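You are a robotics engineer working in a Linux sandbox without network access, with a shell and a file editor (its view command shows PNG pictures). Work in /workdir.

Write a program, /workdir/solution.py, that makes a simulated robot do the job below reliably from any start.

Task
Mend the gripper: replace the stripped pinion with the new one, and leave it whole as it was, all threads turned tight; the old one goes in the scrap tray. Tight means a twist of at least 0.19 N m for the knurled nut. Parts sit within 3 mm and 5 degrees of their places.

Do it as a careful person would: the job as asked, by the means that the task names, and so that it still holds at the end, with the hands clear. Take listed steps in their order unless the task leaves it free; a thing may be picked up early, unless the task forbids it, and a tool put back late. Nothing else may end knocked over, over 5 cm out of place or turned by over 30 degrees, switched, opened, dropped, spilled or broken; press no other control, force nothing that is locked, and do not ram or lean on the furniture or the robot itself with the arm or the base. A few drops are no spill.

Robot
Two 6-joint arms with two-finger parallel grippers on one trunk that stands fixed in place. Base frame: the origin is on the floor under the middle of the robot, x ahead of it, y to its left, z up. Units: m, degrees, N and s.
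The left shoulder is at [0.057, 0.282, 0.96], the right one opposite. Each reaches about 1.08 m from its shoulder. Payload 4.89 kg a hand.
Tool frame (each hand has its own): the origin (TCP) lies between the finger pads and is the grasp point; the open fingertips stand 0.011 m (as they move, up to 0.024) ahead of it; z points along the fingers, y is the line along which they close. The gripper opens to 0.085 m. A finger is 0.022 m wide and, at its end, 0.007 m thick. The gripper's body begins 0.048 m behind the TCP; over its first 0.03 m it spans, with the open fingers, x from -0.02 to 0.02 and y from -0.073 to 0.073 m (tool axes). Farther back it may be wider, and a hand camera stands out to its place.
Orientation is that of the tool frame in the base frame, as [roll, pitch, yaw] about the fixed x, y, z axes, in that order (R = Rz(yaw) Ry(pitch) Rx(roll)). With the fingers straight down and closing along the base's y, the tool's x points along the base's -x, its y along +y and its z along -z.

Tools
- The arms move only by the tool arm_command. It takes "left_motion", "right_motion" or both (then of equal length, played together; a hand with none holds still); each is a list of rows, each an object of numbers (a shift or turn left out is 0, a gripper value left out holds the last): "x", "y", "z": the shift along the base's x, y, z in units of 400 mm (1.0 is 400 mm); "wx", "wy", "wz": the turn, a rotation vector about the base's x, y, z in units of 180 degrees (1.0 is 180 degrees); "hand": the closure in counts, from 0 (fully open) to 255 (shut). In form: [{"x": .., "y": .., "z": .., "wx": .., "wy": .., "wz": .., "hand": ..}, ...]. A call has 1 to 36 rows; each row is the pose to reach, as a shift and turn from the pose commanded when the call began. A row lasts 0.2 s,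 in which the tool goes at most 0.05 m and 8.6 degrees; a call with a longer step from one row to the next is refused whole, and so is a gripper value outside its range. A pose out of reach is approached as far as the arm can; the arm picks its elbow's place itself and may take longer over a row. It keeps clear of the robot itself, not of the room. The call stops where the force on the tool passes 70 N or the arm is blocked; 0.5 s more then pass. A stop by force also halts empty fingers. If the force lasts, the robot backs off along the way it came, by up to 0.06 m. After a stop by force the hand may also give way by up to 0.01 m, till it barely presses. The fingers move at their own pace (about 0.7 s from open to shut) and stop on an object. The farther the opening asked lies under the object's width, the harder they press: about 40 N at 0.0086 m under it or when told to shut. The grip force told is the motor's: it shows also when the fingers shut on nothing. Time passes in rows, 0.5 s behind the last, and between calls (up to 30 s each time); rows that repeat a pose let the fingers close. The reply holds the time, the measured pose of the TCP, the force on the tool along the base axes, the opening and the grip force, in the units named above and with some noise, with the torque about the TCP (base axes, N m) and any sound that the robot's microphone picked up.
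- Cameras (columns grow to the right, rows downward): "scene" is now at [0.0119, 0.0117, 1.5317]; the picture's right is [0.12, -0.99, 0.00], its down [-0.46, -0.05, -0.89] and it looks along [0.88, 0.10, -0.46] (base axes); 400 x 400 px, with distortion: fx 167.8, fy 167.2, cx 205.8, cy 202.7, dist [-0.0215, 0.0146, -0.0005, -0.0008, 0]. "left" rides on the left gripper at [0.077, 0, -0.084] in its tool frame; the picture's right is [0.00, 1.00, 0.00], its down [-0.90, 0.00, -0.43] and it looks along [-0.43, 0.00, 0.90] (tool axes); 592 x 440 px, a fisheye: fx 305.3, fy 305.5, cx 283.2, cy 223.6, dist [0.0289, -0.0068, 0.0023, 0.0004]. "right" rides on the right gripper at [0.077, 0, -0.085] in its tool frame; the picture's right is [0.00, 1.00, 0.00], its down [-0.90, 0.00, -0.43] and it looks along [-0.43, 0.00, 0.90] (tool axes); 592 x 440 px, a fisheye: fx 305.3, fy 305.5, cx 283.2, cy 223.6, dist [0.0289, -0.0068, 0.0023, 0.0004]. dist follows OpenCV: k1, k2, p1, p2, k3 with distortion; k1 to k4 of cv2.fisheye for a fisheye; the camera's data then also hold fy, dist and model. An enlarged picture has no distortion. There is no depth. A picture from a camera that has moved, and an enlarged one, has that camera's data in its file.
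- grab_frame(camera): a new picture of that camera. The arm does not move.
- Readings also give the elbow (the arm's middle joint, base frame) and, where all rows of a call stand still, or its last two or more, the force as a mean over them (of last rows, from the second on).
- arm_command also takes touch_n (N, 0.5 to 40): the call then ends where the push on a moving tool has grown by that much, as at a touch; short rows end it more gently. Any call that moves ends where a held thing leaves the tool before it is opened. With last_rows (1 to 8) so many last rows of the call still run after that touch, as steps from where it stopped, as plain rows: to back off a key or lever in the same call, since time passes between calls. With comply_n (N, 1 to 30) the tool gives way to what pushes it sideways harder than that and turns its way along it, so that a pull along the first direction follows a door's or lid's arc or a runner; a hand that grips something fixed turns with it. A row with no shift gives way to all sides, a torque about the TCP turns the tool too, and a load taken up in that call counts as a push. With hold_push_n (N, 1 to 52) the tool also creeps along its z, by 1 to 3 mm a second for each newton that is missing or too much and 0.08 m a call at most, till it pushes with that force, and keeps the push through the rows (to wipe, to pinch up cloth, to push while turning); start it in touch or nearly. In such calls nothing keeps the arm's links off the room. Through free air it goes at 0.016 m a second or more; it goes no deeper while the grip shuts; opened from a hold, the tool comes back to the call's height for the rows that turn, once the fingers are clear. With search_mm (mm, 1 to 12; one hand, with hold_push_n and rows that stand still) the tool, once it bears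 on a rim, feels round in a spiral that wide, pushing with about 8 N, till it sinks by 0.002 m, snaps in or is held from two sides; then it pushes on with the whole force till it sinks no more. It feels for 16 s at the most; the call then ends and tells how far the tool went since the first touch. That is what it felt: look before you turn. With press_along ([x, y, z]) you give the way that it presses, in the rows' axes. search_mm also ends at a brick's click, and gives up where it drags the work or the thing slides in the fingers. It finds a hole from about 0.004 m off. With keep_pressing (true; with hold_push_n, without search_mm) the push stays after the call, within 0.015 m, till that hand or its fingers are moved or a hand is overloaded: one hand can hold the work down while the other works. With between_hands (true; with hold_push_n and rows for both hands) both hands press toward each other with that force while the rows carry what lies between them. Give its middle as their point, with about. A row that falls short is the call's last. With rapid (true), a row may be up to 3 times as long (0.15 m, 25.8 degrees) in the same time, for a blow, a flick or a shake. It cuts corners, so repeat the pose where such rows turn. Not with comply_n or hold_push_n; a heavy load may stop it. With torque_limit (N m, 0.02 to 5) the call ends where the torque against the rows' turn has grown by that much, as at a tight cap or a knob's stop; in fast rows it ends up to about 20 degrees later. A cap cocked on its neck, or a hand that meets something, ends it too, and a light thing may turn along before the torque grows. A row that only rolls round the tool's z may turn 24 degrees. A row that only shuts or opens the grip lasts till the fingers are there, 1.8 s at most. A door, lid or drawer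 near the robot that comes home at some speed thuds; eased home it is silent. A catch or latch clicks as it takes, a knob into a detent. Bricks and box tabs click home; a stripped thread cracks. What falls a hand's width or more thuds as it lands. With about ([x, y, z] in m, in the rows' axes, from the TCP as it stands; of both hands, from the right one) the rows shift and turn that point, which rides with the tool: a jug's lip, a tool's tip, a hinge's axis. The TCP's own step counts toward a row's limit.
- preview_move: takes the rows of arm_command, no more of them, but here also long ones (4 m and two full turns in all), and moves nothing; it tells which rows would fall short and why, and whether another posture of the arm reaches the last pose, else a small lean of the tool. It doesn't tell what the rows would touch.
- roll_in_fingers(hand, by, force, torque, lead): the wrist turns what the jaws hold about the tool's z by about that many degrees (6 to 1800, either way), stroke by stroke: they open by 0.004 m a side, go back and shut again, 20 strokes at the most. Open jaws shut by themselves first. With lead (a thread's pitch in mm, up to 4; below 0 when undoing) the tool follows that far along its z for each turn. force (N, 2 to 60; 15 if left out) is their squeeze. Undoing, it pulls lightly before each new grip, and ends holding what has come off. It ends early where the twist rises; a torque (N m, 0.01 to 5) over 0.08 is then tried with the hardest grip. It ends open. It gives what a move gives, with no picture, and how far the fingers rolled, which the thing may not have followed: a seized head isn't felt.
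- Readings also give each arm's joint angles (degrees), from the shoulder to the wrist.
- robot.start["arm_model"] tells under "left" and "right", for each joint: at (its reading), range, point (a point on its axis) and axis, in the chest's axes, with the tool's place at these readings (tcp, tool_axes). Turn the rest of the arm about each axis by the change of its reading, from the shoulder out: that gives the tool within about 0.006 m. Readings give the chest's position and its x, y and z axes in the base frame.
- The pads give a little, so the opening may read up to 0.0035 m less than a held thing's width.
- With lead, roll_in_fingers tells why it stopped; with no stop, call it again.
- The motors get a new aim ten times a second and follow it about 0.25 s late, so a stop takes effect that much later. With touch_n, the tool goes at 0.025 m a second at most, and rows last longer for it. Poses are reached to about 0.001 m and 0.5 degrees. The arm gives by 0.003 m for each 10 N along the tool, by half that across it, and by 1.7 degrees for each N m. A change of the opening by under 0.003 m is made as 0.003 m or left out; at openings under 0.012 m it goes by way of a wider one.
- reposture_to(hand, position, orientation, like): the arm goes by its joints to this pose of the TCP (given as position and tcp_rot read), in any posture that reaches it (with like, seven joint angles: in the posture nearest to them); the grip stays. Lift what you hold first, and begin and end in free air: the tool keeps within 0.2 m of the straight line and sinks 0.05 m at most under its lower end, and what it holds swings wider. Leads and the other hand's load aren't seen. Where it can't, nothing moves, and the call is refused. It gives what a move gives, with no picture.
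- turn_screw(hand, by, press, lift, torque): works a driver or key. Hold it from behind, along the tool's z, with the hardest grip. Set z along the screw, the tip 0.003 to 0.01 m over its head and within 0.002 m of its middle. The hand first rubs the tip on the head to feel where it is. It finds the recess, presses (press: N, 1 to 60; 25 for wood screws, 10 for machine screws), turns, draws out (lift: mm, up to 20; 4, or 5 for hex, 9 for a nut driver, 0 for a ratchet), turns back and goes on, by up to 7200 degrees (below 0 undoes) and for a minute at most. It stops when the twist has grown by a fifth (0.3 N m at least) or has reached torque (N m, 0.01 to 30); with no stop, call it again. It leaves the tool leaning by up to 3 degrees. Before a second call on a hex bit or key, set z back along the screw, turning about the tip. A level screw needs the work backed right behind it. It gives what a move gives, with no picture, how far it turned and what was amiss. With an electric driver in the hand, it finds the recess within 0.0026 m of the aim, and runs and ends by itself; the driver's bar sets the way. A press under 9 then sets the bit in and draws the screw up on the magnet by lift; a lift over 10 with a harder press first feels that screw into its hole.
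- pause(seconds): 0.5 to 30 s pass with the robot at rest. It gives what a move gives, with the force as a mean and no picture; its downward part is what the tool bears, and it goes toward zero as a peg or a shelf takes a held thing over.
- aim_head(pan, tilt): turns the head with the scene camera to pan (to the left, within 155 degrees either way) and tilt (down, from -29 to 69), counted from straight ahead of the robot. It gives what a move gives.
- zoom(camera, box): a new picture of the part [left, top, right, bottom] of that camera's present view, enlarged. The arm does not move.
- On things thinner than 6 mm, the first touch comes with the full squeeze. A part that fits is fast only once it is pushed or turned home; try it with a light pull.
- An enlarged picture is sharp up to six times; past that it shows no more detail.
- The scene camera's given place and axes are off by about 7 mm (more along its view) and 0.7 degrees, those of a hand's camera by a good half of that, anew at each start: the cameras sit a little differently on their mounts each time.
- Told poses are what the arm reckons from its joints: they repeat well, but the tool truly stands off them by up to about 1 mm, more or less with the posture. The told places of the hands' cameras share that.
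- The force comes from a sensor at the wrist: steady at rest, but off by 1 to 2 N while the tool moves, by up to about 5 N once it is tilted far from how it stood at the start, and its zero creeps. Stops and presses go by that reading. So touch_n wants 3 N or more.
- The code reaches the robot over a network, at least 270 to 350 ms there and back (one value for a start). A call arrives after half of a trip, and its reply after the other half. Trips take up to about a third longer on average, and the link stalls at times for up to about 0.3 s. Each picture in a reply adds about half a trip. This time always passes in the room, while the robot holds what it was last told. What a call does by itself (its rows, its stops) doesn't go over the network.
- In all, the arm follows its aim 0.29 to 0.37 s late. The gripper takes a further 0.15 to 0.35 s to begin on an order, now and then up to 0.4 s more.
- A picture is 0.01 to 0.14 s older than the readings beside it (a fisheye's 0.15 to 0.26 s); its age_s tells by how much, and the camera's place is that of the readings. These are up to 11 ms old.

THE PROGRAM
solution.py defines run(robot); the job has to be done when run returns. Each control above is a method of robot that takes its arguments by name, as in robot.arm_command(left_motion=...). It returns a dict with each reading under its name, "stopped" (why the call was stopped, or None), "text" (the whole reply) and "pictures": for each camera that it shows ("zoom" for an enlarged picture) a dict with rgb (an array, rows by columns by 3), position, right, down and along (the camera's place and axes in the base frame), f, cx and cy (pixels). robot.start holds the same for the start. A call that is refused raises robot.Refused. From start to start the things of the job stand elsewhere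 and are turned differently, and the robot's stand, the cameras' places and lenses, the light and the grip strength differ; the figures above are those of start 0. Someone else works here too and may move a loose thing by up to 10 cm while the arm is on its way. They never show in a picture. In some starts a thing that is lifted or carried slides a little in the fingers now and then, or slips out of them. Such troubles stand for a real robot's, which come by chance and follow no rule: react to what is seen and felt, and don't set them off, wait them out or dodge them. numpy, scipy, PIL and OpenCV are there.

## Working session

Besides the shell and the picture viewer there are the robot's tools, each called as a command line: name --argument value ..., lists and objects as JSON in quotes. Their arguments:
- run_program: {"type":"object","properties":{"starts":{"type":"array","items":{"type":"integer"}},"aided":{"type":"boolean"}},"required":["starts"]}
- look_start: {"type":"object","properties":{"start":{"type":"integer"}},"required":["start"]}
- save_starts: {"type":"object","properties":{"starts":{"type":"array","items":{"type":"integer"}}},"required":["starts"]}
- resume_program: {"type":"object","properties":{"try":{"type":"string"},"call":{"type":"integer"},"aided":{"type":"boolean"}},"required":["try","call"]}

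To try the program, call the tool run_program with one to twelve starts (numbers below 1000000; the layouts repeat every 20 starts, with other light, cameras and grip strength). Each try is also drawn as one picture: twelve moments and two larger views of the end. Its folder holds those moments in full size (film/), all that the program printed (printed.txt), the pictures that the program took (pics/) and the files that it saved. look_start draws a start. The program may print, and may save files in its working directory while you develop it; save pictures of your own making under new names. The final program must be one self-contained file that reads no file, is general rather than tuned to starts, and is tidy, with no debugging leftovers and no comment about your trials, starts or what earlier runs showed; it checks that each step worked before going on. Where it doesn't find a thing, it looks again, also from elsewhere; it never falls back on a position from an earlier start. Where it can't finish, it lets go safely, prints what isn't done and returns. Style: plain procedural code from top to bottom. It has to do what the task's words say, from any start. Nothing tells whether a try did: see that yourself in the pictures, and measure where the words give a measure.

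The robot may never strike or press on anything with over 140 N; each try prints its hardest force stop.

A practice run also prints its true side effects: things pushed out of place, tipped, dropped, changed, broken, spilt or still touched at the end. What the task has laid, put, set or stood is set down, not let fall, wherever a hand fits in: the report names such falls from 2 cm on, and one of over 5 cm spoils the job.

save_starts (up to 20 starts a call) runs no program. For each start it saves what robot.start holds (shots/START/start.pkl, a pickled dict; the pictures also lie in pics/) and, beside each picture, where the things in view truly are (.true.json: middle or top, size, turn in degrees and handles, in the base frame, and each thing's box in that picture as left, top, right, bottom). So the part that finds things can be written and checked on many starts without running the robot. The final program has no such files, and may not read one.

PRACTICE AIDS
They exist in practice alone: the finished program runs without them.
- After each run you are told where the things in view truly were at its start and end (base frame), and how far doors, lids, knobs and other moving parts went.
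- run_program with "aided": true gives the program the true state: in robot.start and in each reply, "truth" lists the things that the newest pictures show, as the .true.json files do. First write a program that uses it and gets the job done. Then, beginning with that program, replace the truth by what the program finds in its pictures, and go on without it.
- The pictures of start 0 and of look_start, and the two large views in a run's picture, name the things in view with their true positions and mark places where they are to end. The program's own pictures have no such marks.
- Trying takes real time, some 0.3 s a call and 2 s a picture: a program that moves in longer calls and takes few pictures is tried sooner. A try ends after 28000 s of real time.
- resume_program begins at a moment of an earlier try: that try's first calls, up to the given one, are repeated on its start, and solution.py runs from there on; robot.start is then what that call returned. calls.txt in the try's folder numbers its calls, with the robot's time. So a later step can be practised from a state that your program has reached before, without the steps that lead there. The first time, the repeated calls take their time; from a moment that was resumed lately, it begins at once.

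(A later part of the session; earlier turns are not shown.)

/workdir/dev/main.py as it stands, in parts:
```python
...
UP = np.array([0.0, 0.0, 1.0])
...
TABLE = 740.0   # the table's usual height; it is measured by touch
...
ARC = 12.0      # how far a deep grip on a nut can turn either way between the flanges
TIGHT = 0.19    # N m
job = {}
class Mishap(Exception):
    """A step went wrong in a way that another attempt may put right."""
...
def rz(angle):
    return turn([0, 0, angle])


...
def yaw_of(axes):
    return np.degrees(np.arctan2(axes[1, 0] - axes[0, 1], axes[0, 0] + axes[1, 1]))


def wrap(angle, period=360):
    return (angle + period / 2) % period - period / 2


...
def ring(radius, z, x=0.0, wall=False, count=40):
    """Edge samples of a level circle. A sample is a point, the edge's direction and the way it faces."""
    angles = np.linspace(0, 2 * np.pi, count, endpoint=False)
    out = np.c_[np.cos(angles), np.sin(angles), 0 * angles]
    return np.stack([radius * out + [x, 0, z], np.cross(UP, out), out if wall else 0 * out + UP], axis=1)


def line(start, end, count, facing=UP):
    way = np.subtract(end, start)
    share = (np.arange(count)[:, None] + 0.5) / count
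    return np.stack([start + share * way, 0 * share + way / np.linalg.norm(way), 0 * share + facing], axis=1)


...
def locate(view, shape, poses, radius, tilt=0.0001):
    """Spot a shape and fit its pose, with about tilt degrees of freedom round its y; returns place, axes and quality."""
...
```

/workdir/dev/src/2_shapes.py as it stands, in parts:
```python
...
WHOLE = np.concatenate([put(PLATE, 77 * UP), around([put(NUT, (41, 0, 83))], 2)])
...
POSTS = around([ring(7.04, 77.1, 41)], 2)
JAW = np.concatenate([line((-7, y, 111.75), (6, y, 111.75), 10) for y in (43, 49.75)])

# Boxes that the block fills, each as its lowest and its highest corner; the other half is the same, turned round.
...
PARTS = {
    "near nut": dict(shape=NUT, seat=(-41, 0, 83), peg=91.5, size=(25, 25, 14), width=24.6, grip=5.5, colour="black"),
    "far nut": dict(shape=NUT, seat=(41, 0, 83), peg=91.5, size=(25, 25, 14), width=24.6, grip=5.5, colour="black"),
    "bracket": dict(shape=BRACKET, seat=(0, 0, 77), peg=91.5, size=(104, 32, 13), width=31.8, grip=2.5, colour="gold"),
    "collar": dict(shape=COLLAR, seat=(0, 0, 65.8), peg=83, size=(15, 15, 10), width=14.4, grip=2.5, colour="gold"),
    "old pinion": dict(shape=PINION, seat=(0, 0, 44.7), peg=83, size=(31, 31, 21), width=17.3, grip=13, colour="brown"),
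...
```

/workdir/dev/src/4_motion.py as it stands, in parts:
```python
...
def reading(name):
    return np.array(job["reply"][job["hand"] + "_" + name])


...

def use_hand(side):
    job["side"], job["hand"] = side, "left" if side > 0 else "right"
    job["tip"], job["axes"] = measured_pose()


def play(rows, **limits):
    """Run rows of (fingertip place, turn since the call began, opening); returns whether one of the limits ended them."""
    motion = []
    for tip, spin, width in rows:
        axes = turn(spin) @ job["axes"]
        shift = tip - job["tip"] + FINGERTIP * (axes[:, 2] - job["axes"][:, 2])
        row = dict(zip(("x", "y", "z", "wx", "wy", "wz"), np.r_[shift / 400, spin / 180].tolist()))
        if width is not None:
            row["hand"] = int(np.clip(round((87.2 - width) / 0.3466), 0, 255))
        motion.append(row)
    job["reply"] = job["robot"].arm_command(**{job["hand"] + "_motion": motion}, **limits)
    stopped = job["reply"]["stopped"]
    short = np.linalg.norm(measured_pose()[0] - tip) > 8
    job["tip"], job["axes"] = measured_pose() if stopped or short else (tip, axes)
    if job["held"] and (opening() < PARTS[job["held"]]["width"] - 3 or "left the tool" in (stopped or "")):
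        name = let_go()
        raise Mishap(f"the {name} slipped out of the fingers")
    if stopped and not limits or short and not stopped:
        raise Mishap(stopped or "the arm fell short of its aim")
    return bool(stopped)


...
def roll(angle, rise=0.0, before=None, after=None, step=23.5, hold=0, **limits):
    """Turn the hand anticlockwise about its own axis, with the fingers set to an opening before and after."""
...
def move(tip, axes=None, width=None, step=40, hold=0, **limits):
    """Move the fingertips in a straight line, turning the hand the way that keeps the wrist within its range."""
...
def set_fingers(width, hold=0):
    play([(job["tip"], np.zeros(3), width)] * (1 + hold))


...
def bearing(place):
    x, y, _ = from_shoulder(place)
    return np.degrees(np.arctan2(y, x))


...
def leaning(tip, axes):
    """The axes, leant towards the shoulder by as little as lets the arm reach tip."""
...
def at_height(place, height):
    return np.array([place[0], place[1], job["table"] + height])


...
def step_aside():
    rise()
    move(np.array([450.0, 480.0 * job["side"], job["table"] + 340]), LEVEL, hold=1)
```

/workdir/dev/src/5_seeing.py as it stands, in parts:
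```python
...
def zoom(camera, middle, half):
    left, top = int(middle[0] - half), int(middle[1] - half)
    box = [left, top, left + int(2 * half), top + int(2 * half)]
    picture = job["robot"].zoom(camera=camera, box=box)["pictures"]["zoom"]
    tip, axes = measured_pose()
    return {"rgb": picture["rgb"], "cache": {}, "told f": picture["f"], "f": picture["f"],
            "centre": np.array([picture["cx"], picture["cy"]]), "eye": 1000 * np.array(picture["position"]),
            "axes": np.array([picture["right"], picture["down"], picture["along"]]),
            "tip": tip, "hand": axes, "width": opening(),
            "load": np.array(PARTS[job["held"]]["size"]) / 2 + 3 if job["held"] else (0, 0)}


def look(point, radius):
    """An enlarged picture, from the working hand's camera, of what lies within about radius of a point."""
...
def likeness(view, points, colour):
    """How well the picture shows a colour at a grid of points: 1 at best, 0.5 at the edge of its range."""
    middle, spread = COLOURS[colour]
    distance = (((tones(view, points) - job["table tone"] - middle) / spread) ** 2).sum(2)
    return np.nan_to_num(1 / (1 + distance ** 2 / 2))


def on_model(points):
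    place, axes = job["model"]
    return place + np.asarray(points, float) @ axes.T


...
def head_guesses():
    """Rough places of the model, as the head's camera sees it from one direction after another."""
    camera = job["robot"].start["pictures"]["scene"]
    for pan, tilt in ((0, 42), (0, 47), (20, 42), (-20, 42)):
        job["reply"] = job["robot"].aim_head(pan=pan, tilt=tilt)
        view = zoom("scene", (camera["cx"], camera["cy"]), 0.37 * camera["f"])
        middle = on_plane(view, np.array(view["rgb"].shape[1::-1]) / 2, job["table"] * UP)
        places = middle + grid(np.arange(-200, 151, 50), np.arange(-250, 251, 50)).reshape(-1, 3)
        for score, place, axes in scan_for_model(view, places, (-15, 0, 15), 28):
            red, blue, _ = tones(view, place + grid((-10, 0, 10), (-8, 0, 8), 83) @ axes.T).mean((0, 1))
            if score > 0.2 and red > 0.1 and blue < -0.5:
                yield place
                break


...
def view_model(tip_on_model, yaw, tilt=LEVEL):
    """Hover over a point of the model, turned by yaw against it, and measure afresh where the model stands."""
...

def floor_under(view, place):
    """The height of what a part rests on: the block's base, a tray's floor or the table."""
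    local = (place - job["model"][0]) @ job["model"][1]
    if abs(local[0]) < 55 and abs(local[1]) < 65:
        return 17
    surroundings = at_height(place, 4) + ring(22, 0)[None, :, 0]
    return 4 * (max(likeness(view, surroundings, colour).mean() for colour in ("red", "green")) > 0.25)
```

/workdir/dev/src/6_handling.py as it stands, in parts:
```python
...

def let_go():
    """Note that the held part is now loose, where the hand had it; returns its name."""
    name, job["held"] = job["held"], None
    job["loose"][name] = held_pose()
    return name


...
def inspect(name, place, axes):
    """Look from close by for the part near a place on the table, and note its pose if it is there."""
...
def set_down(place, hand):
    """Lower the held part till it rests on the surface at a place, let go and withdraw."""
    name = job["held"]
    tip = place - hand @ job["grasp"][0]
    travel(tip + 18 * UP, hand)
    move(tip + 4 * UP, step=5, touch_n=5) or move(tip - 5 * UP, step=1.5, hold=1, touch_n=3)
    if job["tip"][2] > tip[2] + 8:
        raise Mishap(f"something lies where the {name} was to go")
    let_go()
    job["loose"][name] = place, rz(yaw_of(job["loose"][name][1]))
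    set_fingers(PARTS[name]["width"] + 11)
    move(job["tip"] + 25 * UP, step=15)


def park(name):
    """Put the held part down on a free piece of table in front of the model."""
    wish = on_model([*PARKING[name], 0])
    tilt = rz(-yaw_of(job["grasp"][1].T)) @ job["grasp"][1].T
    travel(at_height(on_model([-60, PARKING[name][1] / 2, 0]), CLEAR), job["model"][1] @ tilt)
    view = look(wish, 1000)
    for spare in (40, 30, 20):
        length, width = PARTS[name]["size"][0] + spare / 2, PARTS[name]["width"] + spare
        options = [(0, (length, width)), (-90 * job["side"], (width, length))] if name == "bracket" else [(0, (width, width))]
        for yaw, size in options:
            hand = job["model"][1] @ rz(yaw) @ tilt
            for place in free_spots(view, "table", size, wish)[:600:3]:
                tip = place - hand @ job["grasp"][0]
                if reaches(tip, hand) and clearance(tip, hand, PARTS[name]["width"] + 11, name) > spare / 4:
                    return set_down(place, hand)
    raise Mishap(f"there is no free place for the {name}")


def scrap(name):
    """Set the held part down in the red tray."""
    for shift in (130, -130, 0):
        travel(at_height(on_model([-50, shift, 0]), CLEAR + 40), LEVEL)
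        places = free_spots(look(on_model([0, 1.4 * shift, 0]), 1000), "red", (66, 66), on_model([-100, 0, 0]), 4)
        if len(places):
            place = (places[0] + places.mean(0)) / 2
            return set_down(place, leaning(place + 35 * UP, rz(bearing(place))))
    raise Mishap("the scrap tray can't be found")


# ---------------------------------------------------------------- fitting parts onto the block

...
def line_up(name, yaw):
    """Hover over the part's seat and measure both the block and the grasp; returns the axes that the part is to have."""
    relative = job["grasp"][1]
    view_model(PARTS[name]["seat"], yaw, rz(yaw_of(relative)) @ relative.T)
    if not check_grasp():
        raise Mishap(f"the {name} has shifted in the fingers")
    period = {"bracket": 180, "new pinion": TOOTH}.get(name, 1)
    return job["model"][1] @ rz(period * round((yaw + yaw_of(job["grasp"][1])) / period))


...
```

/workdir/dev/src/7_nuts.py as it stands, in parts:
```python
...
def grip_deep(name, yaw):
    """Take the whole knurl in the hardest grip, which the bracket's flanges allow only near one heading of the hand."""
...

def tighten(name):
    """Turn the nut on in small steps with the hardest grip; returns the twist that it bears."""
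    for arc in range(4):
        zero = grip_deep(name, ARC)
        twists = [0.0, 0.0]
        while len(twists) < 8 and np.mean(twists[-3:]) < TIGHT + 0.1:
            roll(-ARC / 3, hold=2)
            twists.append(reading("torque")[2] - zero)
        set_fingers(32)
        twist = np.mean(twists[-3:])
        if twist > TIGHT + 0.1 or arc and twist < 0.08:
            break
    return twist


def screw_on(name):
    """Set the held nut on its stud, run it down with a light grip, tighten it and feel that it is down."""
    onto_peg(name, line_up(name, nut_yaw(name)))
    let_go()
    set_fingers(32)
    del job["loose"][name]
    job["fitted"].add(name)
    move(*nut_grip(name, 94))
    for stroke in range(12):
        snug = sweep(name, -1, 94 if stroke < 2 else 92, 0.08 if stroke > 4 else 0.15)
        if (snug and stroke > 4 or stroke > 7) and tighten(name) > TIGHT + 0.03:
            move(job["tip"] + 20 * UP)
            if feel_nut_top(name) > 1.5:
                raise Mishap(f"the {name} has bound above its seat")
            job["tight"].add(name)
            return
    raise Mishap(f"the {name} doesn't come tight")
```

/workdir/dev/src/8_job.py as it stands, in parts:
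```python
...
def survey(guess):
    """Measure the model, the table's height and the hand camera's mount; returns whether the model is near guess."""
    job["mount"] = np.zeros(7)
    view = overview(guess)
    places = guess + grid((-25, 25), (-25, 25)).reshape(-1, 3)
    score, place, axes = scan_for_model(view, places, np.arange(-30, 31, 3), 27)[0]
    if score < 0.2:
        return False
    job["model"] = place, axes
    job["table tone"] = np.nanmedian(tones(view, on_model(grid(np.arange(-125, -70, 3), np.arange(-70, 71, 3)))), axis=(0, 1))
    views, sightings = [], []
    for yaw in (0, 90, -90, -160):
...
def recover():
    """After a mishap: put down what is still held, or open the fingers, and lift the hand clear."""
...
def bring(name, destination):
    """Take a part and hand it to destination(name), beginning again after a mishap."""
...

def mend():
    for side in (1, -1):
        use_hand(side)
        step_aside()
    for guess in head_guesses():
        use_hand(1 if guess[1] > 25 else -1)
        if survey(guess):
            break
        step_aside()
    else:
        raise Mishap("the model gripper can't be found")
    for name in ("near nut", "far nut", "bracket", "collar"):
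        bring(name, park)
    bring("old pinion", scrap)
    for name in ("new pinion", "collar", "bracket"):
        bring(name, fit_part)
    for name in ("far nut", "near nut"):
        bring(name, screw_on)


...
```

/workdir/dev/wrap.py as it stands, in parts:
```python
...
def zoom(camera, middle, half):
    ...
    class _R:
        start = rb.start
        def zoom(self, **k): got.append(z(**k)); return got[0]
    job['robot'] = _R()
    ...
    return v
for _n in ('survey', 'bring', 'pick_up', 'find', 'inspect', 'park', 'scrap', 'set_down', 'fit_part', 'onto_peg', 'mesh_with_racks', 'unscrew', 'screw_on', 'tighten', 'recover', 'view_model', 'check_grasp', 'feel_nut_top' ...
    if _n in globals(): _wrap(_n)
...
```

```bash
cd /workdir; for d in runs/011_*; do echo "== $d $(grep -c . $d/printed.txt)"; grep -n -B2 -A3 -E 'left the|TIPPED|MOVED|lost' $d/printed.txt | cut -c1-200; done; sed -n 40,70p dev/e9.py
```

```text
== runs/011_start20 35
== runs/011_start21 35
== runs/011_start22 35
== runs/011_start23 35
== runs/011_start24 32
21- set t70 [0.678, -0.131, 0.751] rel [-0.7, -0.7, 2.1] spin 25 tilt 0 w 0.0169 g 47.8  
22-grip3 t81 [0.678, -0.132, 0.751] rel [0.4, -0.4, 2.2] spin 359 tilt 1 w 0.0179 g 27.9  
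23: lift t82 [0.677, -0.134, 0.75] rel [2.4, -1.8, 19.6] spin 337 tilt 0 w 0.0127 g 0.0 stopped in row 2 (right hand): the held thing left the tool; the commanded pose is now the measured one 
24-SLIP
25-  after t85 [0.677, -0.134, 0.75] rel [2.4, -1.8, 19.5] spin 337 tilt 0 w 0.0127 g 0.1  
26-grip4 t95 [0.678, -0.134, 0.751] rel [-0.9, -0.2, 1.8] spin 337 tilt 0 w 0.0164 g 47.8  
== runs/011_start25 34
30- lift t98 [0.676, -0.049, 0.767] rel [1.0, 0.5, 2.5] spin 307 tilt 0 w 0.0176 g 45.7  
31- up t100 [0.656, -0.049, 0.872] rel [1.1, 0.6, 2.6] spin 307 tilt 0 w 0.0176 g 46.1  
32: over t102 [0.689, -0.068, 0.75] rel [-1.8, 24.2, 125.1] spin 259 tilt 0 w 0.0 g 35.4 stopped in row 5 (right hand): the held thing left the tool; the commanded pose is now the measured one ['heard
33-SLIP
34-  after t104 [0.689, -0.068, 0.75] rel [-1.6, 24.3, 124.8] spin 259 tilt 0 w 0.0 g 34.9  
== runs/011_start26 35
== runs/011_start27 35
== runs/011_start28 35
== runs/011_start29 35
== runs/011_start30 35
== runs/011_start31 35
            r=L(' '+tag,go(robot,H,tip,Rr,step=st))
            if r['stopped'] or r[H+'_grip_width']<0.015:
                print('SLIP'); robot.grab_frame(camera=H); robot.grab_frame(camera='scene'); L('  after',note(robot.pause(seconds=1))); ok=False; break
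        grip(robot,H,0.034,0)
        r=go(robot,H,aimtip(H)*[1,1,0]+[0,0,0.87]); t=pin(r)
        if t is None: print('lost'); return
        p=np.array(t['centre'])
```

```bash
cd /workdir; python3 - <<'E'
import re
def sub(f,a,b):
    p='dev/src/'+f; s=open(p).read(); assert s.count(a)==1,(f,a,s.count(a)); open(p,'w').write(s.replace(a,b))
s=open('dev/src/7_nuts.py').read()
i=s.index('def tighten'); j=s.index('def screw_on')
s=s[:i]+'''def tighten(name):
    """Turn the nut on in small steps with the hardest grip; returns the twist that it has borne at least twice."""
    twists = [0.0, 0.0]
    for arc in range(4):
        zero = grip_deep(name, ARC)
        for _ in range(6):
            if twists[-2] < TIGHT + 0.1:
                roll(-ARC / 3, hold=1)
                twists = sorted(twists + [reading("torque")[2] - zero])
        set_fingers(32)
        if twists[-2] >= TIGHT + 0.1 or arc and twists[-2] < 0.1:
            break
    return twists[-2]


'''+s[j:]
s=s.replace('tighten(name) > TIGHT + 0.03','tighten(name) > TIGHT + 0.06').replace('            job["tight"].add(name)\n','')
open('dev/src/7_nuts.py','w').write(s)
sub('2_shapes.py','JAW = np.concatenate([line((-7, y, 111.75), (6, y, 111.75), 10) for y in (43, 49.75)])\n','')
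sub('4_motion.py','''def use_hand(side):''','''def call(control, **arguments):
    try:
        return getattr(job["robot"], control)(**arguments)
    except job["robot"].Refused as refusal:
        raise Mishap(f"the robot refused a call ({refusal})") from refusal


def use_hand(side):''')
sub('4_motion.py','''job["robot"].arm_command(**{job["hand"] + "_motion": motion}, **limits)''','''call("arm_command", **{job["hand"] + "_motion": motion}, **limits)''')
sub('5_seeing.py','''job["robot"].zoom(camera=camera, box=box)''','''call("zoom", camera=camera, box=box)''')
sub('5_seeing.py','''job["reply"] = job["robot"].aim_head(pan=pan, tilt=tilt)''','''call("aim_head", pan=pan, tilt=tilt)''')
sub('6_handling.py','''    move(tip + 4 * UP, step=5, touch_n=5) or move(tip - 5 * UP, step=1.5, hold=1, touch_n=3)
''','''    if not move(tip + 4 * UP, step=5, touch_n=5):
        move(tip - 5 * UP, step=1.5, hold=1, touch_n=3)
''')
sub('6_handling.py','''def let_go():''','''def grasp_tilt():
    """The lean of the hand that keeps the held part level."""
    return rz(yaw_of(job["grasp"][1])) @ job["grasp"][1].T


def let_go():''')
sub('6_handling.py','''    tilt = rz(-yaw_of(job["grasp"][1].T)) @ job["grasp"][1].T
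''','''    tilt = grasp_tilt()
''')
sub('6_handling.py','''    relative = job["grasp"][1]
    view_model(PARTS[name]["seat"], yaw, rz(yaw_of(relative)) @ relative.T)
''','''    view_model(PARTS[name]["seat"], yaw, grasp_tilt())
''')
sub('6_handling.py','''def scrap(name):
    """Set the held part down in the red tray."""
''','''def seen_in_scrap(name):
    place, axes = job["loose"][name]
    return inspect(name, place, axes) and lies_in(look(place, 45), job["loose"][name][0], "red")


def scrap(name):
    """Set the held part down in the red tray and see that it lies there."""
''')
sub('6_handling.py','''            return set_down(place, leaning(place + 35 * UP, rz(bearing(place))))
''','''            set_down(place, leaning(place + 35 * UP, rz(bearing(place))))
            if not seen_in_scrap(name):
                raise Mishap(f"the {name} doesn't lie in the scrap tray")
            return
''')
sub('5_seeing.py','''def floor_under(view, place):''','''def lies_in(view, place, tray_colour):
    return likeness(view, at_height(place, 4) + ring(22, 0)[None, :, 0], tray_colour).mean() > 0.25


def floor_under(view, place):''')
sub('5_seeing.py','''    surroundings = at_height(place, 4) + ring(22, 0)[None, :, 0]
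    return 4 * (max(likeness(view, surroundings, colour).mean() for colour in ("red", "green")) > 0.25)''','''    return 4 if lies_in(view, place, "red") or lies_in(view, place, "green") else 0''')
sub('8_job.py','''    job["mount"] = np.zeros(7)
''','''    job["mount"], job["table"] = np.zeros(7), TABLE
    guess = at_height(guess, 0)
''')
s=open('dev/src/8_job.py').read()
i=s.index('def mend')
s=s[:i]+'''def find_model():
    """Clear the head's view, find the model and choose the hand that will do the work."""
    for side in (1, -1):
        use_hand(side)
        step_aside()
    for guess in head_guesses():
        use_hand(1 if guess[1] > 25 else -1)
        try:
            if survey(guess):
                return
        except Mishap as mishap:
            print(f"Looking again: {mishap}.")
        step_aside()
    raise Mishap("the model gripper can't be found")


def look_over():
    """A last look: the stripped pinion is still in the scrap tray and the model is whole."""
    if not seen_in_scrap("old pinion"):
        bring("old pinion", scrap)
    view_model((0, 0, 0), 0)
    if locate(look(on_model(85 * UP), 70), WHOLE, [job["model"]], 2)[2] < 0.5:
        raise Mishap("the model doesn't look whole")


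def let_go_safely():
    """Park what is held or, failing that, lower it onto whatever is below, and open the fingers."""
    try:
        recover()
    except Mishap:
        if job["held"]:
            name = let_go()
            move(at_height(job["tip"], 2), step=5, touch_n=4)
            set_fingers(PARTS[name]["width"] + 11)


def run(robot):
    job.clear()
    job.update(robot=robot, reply=robot.start, table=TABLE, held=None, loose={}, fitted=set(PARTS) - {"new pinion"})
    steps = [("take off", name, park) for name in ("near nut", "far nut", "bracket", "collar")]
    steps += [("scrap", "old pinion", scrap)]
    steps += [("fit", name, fit_part) for name in ("new pinion", "collar", "bracket")]
    steps += [("screw on", name, screw_on) for name in ("far nut", "near nut")]
    try:
        try:
            find_model()
            while steps:
                bring(*steps[0][1:])
                del steps[0]
            look_over()
            print("The gripper is mended and the stripped pinion is in the scrap tray.")
        except Mishap as mishap:
            print(f"The job isn't done: {mishap}.")
            for verb, name, _ in steps:
                print(f"Still to do: {verb} the {name}.")
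            let_go_safely()
        step_aside()
    except Mishap as mishap:
        print(f"The hand couldn't be drawn clear: {mishap}.")
'''
open('dev/src/8_job.py','w').write(s)
sub('wrap.py' if 0 else '../wrap.py',"        start = rb.start\n","        start = rb.start; Refused = rb.Refused\n")
sub('../wrap.py',"'grip_deep') +","'grip_deep', 'seen_in_scrap', 'look_over') +")
E
dev/build.sh dev
```

```text
1117 main.py
```

run_program --starts '[102,104,105,106,108,109,110,111,112,115,116,118]' --aided true

```text
start 102: the program ran to its end; ended at 776 s after 379 calls; force stops 0; side effects: none; picture: runs/015_start102/film.png
truly, at the start (base frame, m): rack jaw middle [0.734, 0.06, 0.817], turned -90.0 degrees; rack jaw middle [0.72, 0.04, 0.817], turned 90.0 degrees; new pinion middle [0.726, -0.148, 0.754], turned -91.0 degrees; shaft bracket middle [0.727, 0.05, 0.823], turned -90.0 degrees; knurled nut middle [0.686, 0.05, 0.83], turned -90.0 degrees; knurled nut middle [0.768, 0.05, 0.83], turned -90.0 degrees; stripped pinion middle [0.727, 0.049, 0.795], turned 0.0 degrees; grip scrap top [0.727, 0.24, 0.744], turned -90.0 degrees; planet gear middle [0.677, -0.267, 0.755], turned -90.0 degrees; spares tray middle [0.726, -0.148, 0.749], turned -91.0 degrees; planet gear middle [0.757, -0.267, 0.755], turned -90.0 degrees; gripper body middle [0.727, 0.05, 0.785], turned -90.0 degrees; motor driver middle [0.672, 0.425, 0.758], turned -90.0 degrees; range sensor middle [0.742, 0.38, 0.763], turned -90.0 degrees; scrap tray middle [0.727, 0.24, 0.749], turned -90.0 degrees; ring gear board middle [0.757, -0.365, 0.744], turned -90.0 degrees
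truly, at the end (base frame, m): rack jaw middle [0.734, 0.06, 0.817], turned -90.0 degrees; rack jaw middle [0.72, 0.04, 0.817], turned 90.0 degrees; new pinion middle [0.727, 0.05, 0.795], turned 179.0 degrees; brass collar middle [0.727, 0.05, 0.811], turned -49.0 degrees; shaft bracket middle [0.727, 0.05, 0.823], turned -90.0 degrees; knurled nut middle [0.686, 0.05, 0.83], turned 97.0 degrees; knurled nut middle [0.768, 0.05, 0.83], turned 109.0 degrees; stripped pinion middle [0.716, 0.233, 0.754], turned 54.0 degrees; grip scrap top [0.727, 0.24, 0.744], turned -90.0 degrees; hand knob middle [0.67, -0.465, 0.758], turned 0.0 degrees; motor driver middle [0.672, 0.425, 0.758], turned -90.0 degrees; control board middle [0.687, 0.495, 0.758], turned -90.0 degrees; battery pack middle [0.692, 0.57, 0.758], turned -90.0 degrees
Trying again: the bracket doesn't go home.
The gripper is mended and the stripped pinion is in the scrap tray.

start 104: the program ran to its end; ended at 530 s after 283 calls; force stops 0; side effects: none; picture: runs/015_start104/film.png
truly, at the start (base frame, m): rack jaw middle [0.784, -0.09, 0.817], turned -90.0 degrees; rack jaw middle [0.77, -0.11, 0.817], turned 90.0 degrees; new pinion middle [0.74, -0.308, 0.754], turned -89.0 degrees; shaft bracket middle [0.777, -0.1, 0.823], turned -90.0 degrees; knurled nut middle [0.736, -0.1, 0.83], turned -90.0 degrees; knurled nut middle [0.818, -0.1, 0.83], turned -90.0 degrees; stripped pinion middle [0.777, -0.101, 0.795], turned 0.0 degrees; grip scrap top [0.777, 0.09, 0.744], turned -90.0 degrees; motor driver middle [0.722, 0.275, 0.758], turned -90.0 degrees; scrap tray middle [0.777, 0.09, 0.749], turned -90.0 degrees; range sensor middle [0.792, 0.23, 0.763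], turned -90.0 degrees; planet gear middle [0.727, -0.417, 0.755], turned -90.0 degrees; spares tray middle [0.74, -0.308, 0.749], turned -89.0 degrees; control board middle [0.737, 0.345, 0.758], turned -90.0 degrees; gripper body middle [0.777, -0.1, 0.785], turned -90.0 degrees; planet gear middle [0.807, -0.417, 0.755], turned -90.0 degrees
truly, at the end (base frame, m): rack jaw middle [0.784, -0.09, 0.817], turned -90.0 degrees; rack jaw middle [0.77, -0.11, 0.817], turned 90.0 degrees; new pinion middle [0.777, -0.1, 0.795], turned 26.0 degrees; brass collar middle [0.777, -0.1, 0.811], turned -90.0 degrees; shaft bracket middle [0.705, -0.207, 0.746], turned -90.0 degrees; knurled nut middle [0.678, -0.143, 0.747], turned 87.0 degrees; knurled nut middle [0.68, -0.085, 0.747], turned 87.0 degrees; stripped pinion middle [0.765, 0.079, 0.754], turned -54.0 degrees; grip scrap top [0.777, 0.09, 0.744], turned -90.0 degrees; planet gear middle [0.727, -0.417, 0.755], turned -90.0 degrees
Trying again: the bracket slipped out of the fingers.
Trying again: the fingers missed the bracket.
Trying again: the fingers missed the bracket.
Trying again: the fingers missed the bracket.
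Trying again: the fingers missed the bracket.
Trying again: the fingers missed the bracket.
Trying again: the fingers missed the bracket.
The job isn't done: the bracket couldn't be brought to its place.
Still to do: fit the bracket.
Still to do: screw on the far nut.
Still to do: screw on the near nut.

start 105: the program ran to its end; ended at 796 s after 383 calls; force stops 0; side effects: none; picture: runs/015_start105/film.png
truly, at the start (base frame, m): rack jaw middle [0.784, -0.09, 0.817], turned -90.0 degrees; rack jaw middle [0.77, -0.11, 0.817], turned 90.0 degrees; new pinion middle [0.766, -0.264, 0.754], turned -91.0 degrees; shaft bracket middle [0.777, -0.1, 0.823], turned -90.0 degrees; knurled nut middle [0.736, -0.1, 0.83], turned -90.0 degrees; knurled nut middle [0.818, -0.1, 0.83], turned -90.0 degrees; stripped pinion middle [0.777, -0.101, 0.795], turned 0.0 degrees; grip scrap top [0.777, 0.09, 0.744], turned -90.0 degrees; motor driver middle [0.722, 0.275, 0.758], turned -90.0 degrees; range sensor middle [0.792, 0.23, 0.763], turned -90.0 degrees; control board middle [0.737, 0.345, 0.758], turned -90.0 degrees; beacon middle [0.807, 0.32, 0.762], turned -90.0 degrees; planet gear middle [0.727, -0.417, 0.755], turned -90.0 degrees; module board middle [0.807, 0.32, 0.744], turned -90.0 degrees; rover wheel middle [0.882, 0.227, 0.756], turned -90.0 degrees; battery pack middle [0.742, 0.42, 0.758], turned -90.0 degrees
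truly, at the end (base frame, m): rack jaw middle [0.784, -0.089, 0.817], turned -90.0 degrees; rack jaw middle [0.77, -0.11, 0.817], turned 90.0 degrees; new pinion middle [0.777, -0.1, 0.795], turned 2.0 degrees; brass collar middle [0.777, -0.1, 0.811], turned -90.0 degrees; shaft bracket middle [0.777, -0.1, 0.823], turned -90.0 degrees; knurled nut middle [0.736, -0.1, 0.83], turned 119.0 degrees; knurled nut middle [0.818, -0.1, 0.83], turned 95.0 degrees; stripped pinion middle [0.764, 0.081, 0.754], turned -55.0 degrees; grip scrap top [0.777, 0.09, 0.744], turned -90.0 degrees; planet gear middle [0.727, -0.417, 0.755], turned -90.0 degrees
Trying again: the near nut slipped out of the fingers.
The gripper is mended and the stripped pinion is in the scrap tray.

start 106: the program ran to its end; ended at 759 s after 371 calls; force stops 0; side effects: none; picture: runs/015_start106/film.png
truly, at the start (base frame, m): rack jaw middle [0.784, 0.01, 0.817], turned -90.0 degrees; rack jaw middle [0.77, -0.01, 0.817], turned 90.0 degrees; new pinion middle [0.736, -0.168, 0.754], turned -93.0 degrees; shaft bracket middle [0.777, 0.0, 0.823], turned -90.0 degrees; knurled nut middle [0.736, 0.0, 0.83], turned -90.0 degrees; knurled nut middle [0.818, 0.0, 0.83], turned -90.0 degrees; stripped pinion middle [0.777, -0.001, 0.795], turned 0.0 degrees; grip scrap top [0.777, 0.19, 0.744], turned -90.0 degrees; spares tray middle [0.736, -0.168, 0.749], turned -93.0 degrees; planet gear middle [0.727, -0.317, 0.755], turned -90.0 degrees; scrap tray middle [0.777, 0.19, 0.749], turned -90.0 degrees; motor driver middle [0.722, 0.375, 0.758], turned -90.0 degrees; range sensor middle [0.792, 0.33, 0.763], turned -90.0 degrees; gripper body middle [0.777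, 0.0, 0.785], turned -90.0 degrees; planet gear middle [0.807, -0.317, 0.755], turned -90.0 degrees; control board middle [0.737, 0.445, 0.758], turned -90.0 degrees
truly, at the end (base frame, m): rack jaw middle [0.784, 0.011, 0.817], turned -90.0 degrees; rack jaw middle [0.77, -0.011, 0.817], turned 90.0 degrees; new pinion middle [0.777, 0.0, 0.795], turned 1.0 degrees; brass collar middle [0.777, -0.001, 0.811], turned -89.0 degrees; shaft bracket middle [0.778, -0.001, 0.823], turned -90.0 degrees; knurled nut middle [0.736, 0.0, 0.83], turned 79.0 degrees; knurled nut middle [0.818, 0.0, 0.83], turned 76.0 degrees; stripped pinion middle [0.764, 0.181, 0.754], turned -49.0 degrees; grip scrap top [0.777, 0.19, 0.744], turned -90.0 degrees; hand knob middle [0.72, -0.515, 0.758], turned 0.0 degrees
The gripper is mended and the stripped pinion is in the scrap tray.

start 108: the program ran to its end; ended at 766 s after 356 calls; force stops 1, the hardest at 70 N; side effects: none; picture: runs/015_start108/film.png
truly, at the start (base frame, m): rack jaw middle [0.784, 0.11, 0.817], turned -90.0 degrees; rack jaw middle [0.77, 0.09, 0.817], turned 90.0 degrees; new pinion middle [0.759, -0.082, 0.754], turned -99.0 degrees; shaft bracket middle [0.777, 0.1, 0.823], turned -90.0 degrees; knurled nut middle [0.736, 0.1, 0.83], turned -90.0 degrees; knurled nut middle [0.818, 0.1, 0.83], turned -90.0 degrees; stripped pinion middle [0.777, 0.099, 0.795], turned 0.0 degrees; grip scrap top [0.777, 0.29, 0.744], turned -90.0 degrees; planet gear middle [0.727, -0.217, 0.755], turned -90.0 degrees; motor driver middle [0.722, 0.475, 0.758], turned -90.0 degrees; range sensor middle [0.792, 0.43, 0.763], turned -90.0 degrees; scrap tray middle [0.777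, 0.29, 0.749], turned -90.0 degrees; spares tray middle [0.759, -0.082, 0.749], turned -99.0 degrees; planet gear middle [0.807, -0.217, 0.755], turned -90.0 degrees; control board middle [0.737, 0.545, 0.758], turned -90.0 degrees; beacon middle [0.807, 0.52, 0.762], turned -90.0 degrees
truly, at the end (base frame, m): rack jaw middle [0.784, 0.111, 0.817], turned -90.0 degrees; rack jaw middle [0.77, 0.09, 0.817], turned 90.0 degrees; new pinion middle [0.777, 0.1, 0.795], turned 178.0 degrees; shaft bracket middle [0.777, 0.1, 0.823], turned -90.0 degrees; knurled nut middle [0.736, 0.1, 0.83], turned 75.0 degrees; knurled nut middle [0.818, 0.1, 0.83], turned 91.0 degrees; stripped pinion middle [0.768, 0.282, 0.754], turned 69.0 degrees; grip scrap top [0.777, 0.29, 0.744], turned -90.0 degrees; motor driver middle [0.722, 0.475, 0.758], turned -90.0 degrees; hand knob middle [0.72, -0.415, 0.758], turned 0.0 degrees
Trying again: stopped in row 4 (left hand): the force on the tool passed its limit at 70 N (the readings are from after the stop); the commanded pose is now the measured one.
The gripper is mended and the stripped pinion is in the scrap tray.

start 109: the program ran to its end; ended at 726 s after 362 calls; force stops 0; side effects: none; picture: runs/015_start109/film.png
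truly, at the start (base frame, m): rack jaw middle [0.784, 0.06, 0.817], turned -90.0 degrees; rack jaw middle [0.77, 0.04, 0.817], turned 90.0 degrees; new pinion middle [0.728, -0.139, 0.754], turned -68.0 degrees; shaft bracket middle [0.777, 0.05, 0.823], turned -90.0 degrees; knurled nut middle [0.736, 0.05, 0.83], turned -90.0 degrees; knurled nut middle [0.818, 0.05, 0.83], turned -90.0 degrees; stripped pinion middle [0.777, 0.049, 0.795], turned 0.0 degrees; grip scrap top [0.777, 0.24, 0.744], turned -90.0 degrees; planet gear middle [0.727, -0.267, 0.755], turned -90.0 degrees; spares tray middle [0.728, -0.139, 0.749], turned -68.0 degrees; planet gear middle [0.807, -0.267, 0.755], turned -90.0 degrees; motor driver middle [0.722, 0.425, 0.758], turned -90.0 degrees; control board middle [0.737, 0.495, 0.758], turned -90.0 degrees; ring gear board middle [0.807, -0.365, 0.744], turned -90.0 degrees; range sensor middle [0.792, 0.38, 0.763], turned -90.0 degrees; planet gear middle [0.887, -0.267, 0.755], turned -90.0 degrees
truly, at the end (base frame, m): rack jaw middle [0.784, 0.061, 0.817], turned -90.0 degrees; rack jaw middle [0.77, 0.04, 0.817], turned 90.0 degrees; new pinion middle [0.777, 0.051, 0.795], turned -154.0 degrees; brass collar middle [0.777, 0.051, 0.811], turned -90.0 degrees; shaft bracket middle [0.776, 0.051, 0.823], turned -90.0 degrees; knurled nut middle [0.736, 0.05, 0.83], turned 104.0 degrees; knurled nut middle [0.818, 0.05, 0.83], turned 72.0 degrees; stripped pinion middle [0.767, 0.233, 0.754], turned 74.0 degrees; grip scrap top [0.777, 0.24, 0.744], turned -90.0 degrees; hand knob middle [0.72, -0.465, 0.758], turned 0.0 degrees; motor driver middle [0.722, 0.425, 0.758], turned -90.0 degrees
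The gripper is mended and the stripped pinion is in the scrap tray.

start 110: the program ran to its end; ended at 732 s after 362 calls; force stops 0; side effects: none; picture: runs/015_start110/film.png
truly, at the start (base frame, m): rack jaw middle [0.834, -0.04, 0.817], turned -90.0 degrees; rack jaw middle [0.82, -0.06, 0.817], turned 90.0 degrees; new pinion middle [0.801, -0.249, 0.754], turned -79.0 degrees; shaft bracket middle [0.827, -0.05, 0.823], turned -90.0 degrees; knurled nut middle [0.786, -0.05, 0.83], turned -90.0 degrees; knurled nut middle [0.868, -0.05, 0.83], turned -90.0 degrees; stripped pinion middle [0.827, -0.051, 0.795], turned 0.0 degrees; grip scrap top [0.827, 0.14, 0.744], turned -90.0 degrees; planet gear middle [0.777, -0.367, 0.755], turned -90.0 degrees; motor driver middle [0.772, 0.325, 0.758], turned -90.0 degrees; planet gear middle [0.857, -0.367, 0.755], turned -90.0 degrees; spares tray middle [0.801, -0.249, 0.749], turned -79.0 degrees; range sensor middle [0.842, 0.28, 0.763], turned -90.0 degrees; hand knob middle [0.77, -0.565, 0.758], turned 0.0 degrees; scrap tray middle [0.827, 0.14, 0.749], turned -90.0 degrees; ring gear board middle [0.857, -0.465, 0.744], turned -90.0 degrees
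truly, at the end (base frame, m): rack jaw middle [0.834, -0.04, 0.817], turned -90.0 degrees; rack jaw middle [0.82, -0.061, 0.817], turned 90.0 degrees; new pinion middle [0.827, -0.05, 0.795], turned 0.0 degrees; brass collar middle [0.827, -0.051, 0.811], turned -90.0 degrees; shaft bracket middle [0.828, -0.051, 0.823], turned -90.0 degrees; knurled nut middle [0.786, -0.05, 0.83], turned 83.0 degrees; knurled nut middle [0.868, -0.05, 0.83], turned 99.0 degrees; stripped pinion middle [0.815, 0.13, 0.754], turned -54.0 degrees; grip scrap top [0.827, 0.14, 0.744], turned -90.0 degrees
The gripper is mended and the stripped pinion is in the scrap tray.

start 111: the program ran to its end; ended at 738 s after 352 calls; force stops 0; side effects: none; picture: runs/015_start111/film.png
truly, at the start (base frame, m): rack jaw middle [0.834, 0.11, 0.817], turned -90.0 degrees; rack jaw middle [0.82, 0.09, 0.817], turned 90.0 degrees; new pinion middle [0.753, -0.054, 0.754], turned -94.0 degrees; shaft bracket middle [0.827, 0.1, 0.823], turned -90.0 degrees; knurled nut middle [0.868, 0.1, 0.83], turned -90.0 degrees; stripped pinion middle [0.827, 0.099, 0.795], turned 0.0 degrees; grip scrap top [0.827, 0.29, 0.744], turned -90.0 degrees; spares tray middle [0.753, -0.054, 0.749], turned -94.0 degrees; planet gear middle [0.777, -0.217, 0.755], turned -90.0 degrees; motor driver middle [0.772, 0.475, 0.758], turned -90.0 degrees; scrap tray middle [0.827, 0.29, 0.749], turned -90.0 degrees
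truly, at the end (base frame, m): rack jaw middle [0.834, 0.11, 0.817], turned -90.0 degrees; rack jaw middle [0.82, 0.089, 0.817], turned 90.0 degrees; new pinion middle [0.827, 0.1, 0.795], turned -179.0 degrees; brass collar middle [0.827, 0.1, 0.811], turned -103.0 degrees; shaft bracket middle [0.827, 0.1, 0.823], turned -90.0 degrees; knurled nut middle [0.786, 0.1, 0.83], turned 83.0 degrees; knurled nut middle [0.868, 0.1, 0.83], turned 89.0 degrees; stripped pinion middle [0.817, 0.283, 0.754], turned 79.0 degrees; grip scrap top [0.827, 0.29, 0.744], turned -90.0 degrees
The gripper is mended and the stripped pinion is in the scrap tray.

start 112: the program ran to its end; ended at 782 s after 395 calls; force stops 0; side effects: none; picture: runs/015_start112/film.png
truly, at the start (base frame, m): rack jaw middle [0.784, 0.01, 0.817], turned -90.0 degrees; rack jaw middle [0.77, -0.01, 0.817], turned 90.0 degrees; new pinion middle [0.736, -0.203, 0.754], turned -85.0 degrees; shaft bracket middle [0.777, 0.0, 0.823], turned -90.0 degrees; knurled nut middle [0.818, 0.0, 0.83], turned -90.0 degrees; grip scrap top [0.777, 0.19, 0.744], turned -90.0 degrees; spares tray middle [0.736, -0.203, 0.749], turned -85.0 degrees; planet gear middle [0.727, -0.317, 0.755], turned -90.0 degrees; scrap tray middle [0.777, 0.19, 0.749], turned -90.0 degrees; motor driver middle [0.722, 0.375, 0.758], turned -90.0 degrees; range sensor middle [0.792, 0.33, 0.763], turned -90.0 degrees; gripper body middle [0.777, 0.0, 0.785], turned -90.0 degrees; planet gear middle [0.807, -0.317, 0.755], turned -90.0 degrees; control board middle [0.737, 0.445, 0.758], turned -90.0 degrees
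truly, at the end (base frame, m): rack jaw middle [0.784, 0.01, 0.817], turned -90.0 degrees; rack jaw middle [0.77, -0.01, 0.817], turned 90.0 degrees; new pinion middle [0.777, 0.0, 0.795], turned 25.0 degrees; brass collar middle [0.777, 0.0, 0.811], turned -90.0 degrees; shaft bracket middle [0.777, 0.0, 0.823], turned -91.0 degrees; knurled nut middle [0.736, 0.0, 0.83], turned 101.0 degrees; knurled nut middle [0.818, 0.0, 0.83], turned 64.0 degrees; stripped pinion middle [0.764, 0.18, 0.754], turned -49.0 degrees; grip scrap top [0.777, 0.19, 0.744], turned -90.0 degrees; hand knob middle [0.72, -0.515, 0.758], turned 0.0 degrees
Trying again: the far nut slipped out of the fingers.
Trying again: the far nut slipped out of the fingers.
Trying again: there is no room to grip the far nut.
The gripper is mended and the stripped pinion is in the scrap tray.

start 115: the program ran to its end; ended at 762 s after 350 calls; force stops 0; side effects: none; picture: runs/015_start115/film.png
truly, at the start (base frame, m): rack jaw middle [0.884, -0.09, 0.817], turned -90.0 degrees; rack jaw middle [0.87, -0.11, 0.817], turned 90.0 degrees; new pinion middle [0.868, -0.3, 0.754], turned -93.0 degrees; shaft bracket middle [0.877, -0.1, 0.823], turned -90.0 degrees; grip scrap top [0.877, 0.09, 0.744], turned -90.0 degrees; planet gear middle [0.827, -0.417, 0.755], turned -90.0 degrees; spares tray middle [0.868, -0.3, 0.749], turned -93.0 degrees; motor driver middle [0.822, 0.275, 0.758], turned -90.0 degrees; planet gear middle [0.907, -0.417, 0.755], turned -90.0 degrees; scrap tray middle [0.877, 0.09, 0.749], turned -90.0 degrees; hand knob middle [0.82, -0.615, 0.758], turned 0.0 degrees; range sensor middle [0.892, 0.23, 0.763], turned -90.0 degrees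; control board middle [0.837, 0.345, 0.758], turned -90.0 degrees; ring gear board middle [0.907, -0.515, 0.744], turned -90.0 degrees; gripper body middle [0.877, -0.1, 0.785], turned -90.0 degrees
truly, at the end (base frame, m): rack jaw middle [0.884, -0.089, 0.817], turned -90.0 degrees; rack jaw middle [0.87, -0.111, 0.817], turned 90.0 degrees; new pinion middle [0.877, -0.1, 0.795], turned 1.0 degrees; shaft bracket middle [0.876, -0.1, 0.823], turned -90.0 degrees; knurled nut middle [0.836, -0.1, 0.83], turned 86.0 degrees; knurled nut middle [0.918, -0.1, 0.83], turned 44.0 degrees; stripped pinion middle [0.863, 0.079, 0.754], turned -58.0 degrees; grip scrap top [0.877, 0.09, 0.744], turned -90.0 degrees
The gripper is mended and the stripped pinion is in the scrap tray.

start 116: the program ran to its end; ended at 739 s after 363 calls; force stops 0; side effects: none; picture: runs/015_start116/film.png
truly, at the start (base frame, m): rack jaw middle [0.734, 0.01, 0.817], turned -90.0 degrees; rack jaw middle [0.72, -0.01, 0.817], turned 90.0 degrees; new pinion middle [0.661, -0.158, 0.754], turned -74.0 degrees; shaft bracket middle [0.727, 0.0, 0.823], turned -90.0 degrees; knurled nut middle [0.686, 0.0, 0.83], turned -90.0 degrees; knurled nut middle [0.768, 0.0, 0.83], turned -90.0 degrees; stripped pinion middle [0.727, -0.001, 0.795], turned 0.0 degrees; grip scrap top [0.727, 0.19, 0.744], turned -90.0 degrees; scrap tray middle [0.727, 0.19, 0.749], turned -90.0 degrees; planet gear middle [0.677, -0.317, 0.755], turned -90.0 degrees; range sensor middle [0.742, 0.33, 0.763], turned -90.0 degrees; spares tray middle [0.661, -0.158, 0.749], turned -74.0 degrees; motor driver middle [0.672, 0.375, 0.758], turned -90.0 degrees; planet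 gear middle [0.757, -0.317, 0.755], turned -90.0 degrees; rover wheel middle [0.832, 0.327, 0.756], turned -90.0 degrees; beacon middle [0.757, 0.42, 0.762], turned -90.0 degrees
truly, at the end (base frame, m): rack jaw middle [0.734, 0.011, 0.817], turned -90.0 degrees; rack jaw middle [0.719, -0.01, 0.817], turned 90.0 degrees; new pinion middle [0.727, 0.0, 0.795], turned 26.0 degrees; brass collar middle [0.727, 0.0, 0.811], turned -89.0 degrees; shaft bracket middle [0.727, 0.0, 0.823], turned -90.0 degrees; knurled nut middle [0.686, 0.0, 0.83], turned 86.0 degrees; knurled nut middle [0.768, 0.0, 0.83], turned 87.0 degrees; stripped pinion middle [0.714, 0.183, 0.754], turned -48.0 degrees; grip scrap top [0.727, 0.19, 0.744], turned -90.0 degrees; hand knob middle [0.67, -0.515, 0.758], turned 0.0 degrees; control board middle [0.687, 0.445, 0.758], turned -90.0 degrees; battery pack middle [0.692, 0.52, 0.758], turned -90.0 degrees; motor driver middle [0.672, 0.375, 0.758], turned -90.0 degrees; planet gear middle [0.677, -0.317, 0.755], turned -90.0 degrees
The gripper is mended and the stripped pinion is in the scrap tray.

start 118: the program ran to its end; ended at 737 s after 362 calls; force stops 0; side effects: none; picture: runs/015_start118/film.png
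truly, at the start (base frame, m): rack jaw middle [0.784, 0.06, 0.817], turned -90.0 degrees; rack jaw middle [0.77, 0.04, 0.817], turned 90.0 degrees; new pinion middle [0.773, -0.129, 0.754], turned -88.0 degrees; shaft bracket middle [0.777, 0.05, 0.823], turned -90.0 degrees; knurled nut middle [0.736, 0.05, 0.83], turned -90.0 degrees; knurled nut middle [0.818, 0.05, 0.83], turned -90.0 degrees; stripped pinion middle [0.777, 0.049, 0.795], turned 0.0 degrees; grip scrap top [0.777, 0.24, 0.744], turned -90.0 degrees; range sensor middle [0.792, 0.38, 0.763], turned -90.0 degrees; motor driver middle [0.722, 0.425, 0.758], turned -90.0 degrees; scrap tray middle [0.777, 0.24, 0.749], turned -90.0 degrees; control board middle [0.737, 0.495, 0.758], turned -90.0 degrees; beacon middle [0.807, 0.47, 0.762], turned -90.0 degrees; rover wheel middle [0.882, 0.377, 0.756], turned -90.0 degrees; module board middle [0.807, 0.47, 0.744], turned -90.0 degrees; planet gear middle [0.727, -0.267, 0.755], turned -90.0 degrees
truly, at the end (base frame, m): rack jaw middle [0.784, 0.06, 0.817], turned -90.0 degrees; rack jaw middle [0.77, 0.04, 0.817], turned 90.0 degrees; new pinion middle [0.777, 0.05, 0.795], turned 179.0 degrees; brass collar middle [0.777, 0.05, 0.811], turned -90.0 degrees; shaft bracket middle [0.777, 0.05, 0.823], turned -89.0 degrees; knurled nut middle [0.736, 0.05, 0.83], turned 97.0 degrees; knurled nut middle [0.818, 0.05, 0.83], turned 78.0 degrees; stripped pinion middle [0.767, 0.231, 0.754], turned 74.0 degrees; grip scrap top [0.777, 0.24, 0.744], turned -90.0 degrees; hand knob middle [0.72, -0.465, 0.758], turned 0.0 degrees; motor driver middle [0.722, 0.425, 0.758], turned -90.0 degrees
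The gripper is mended and the stripped pinion is in the scrap tray.
```

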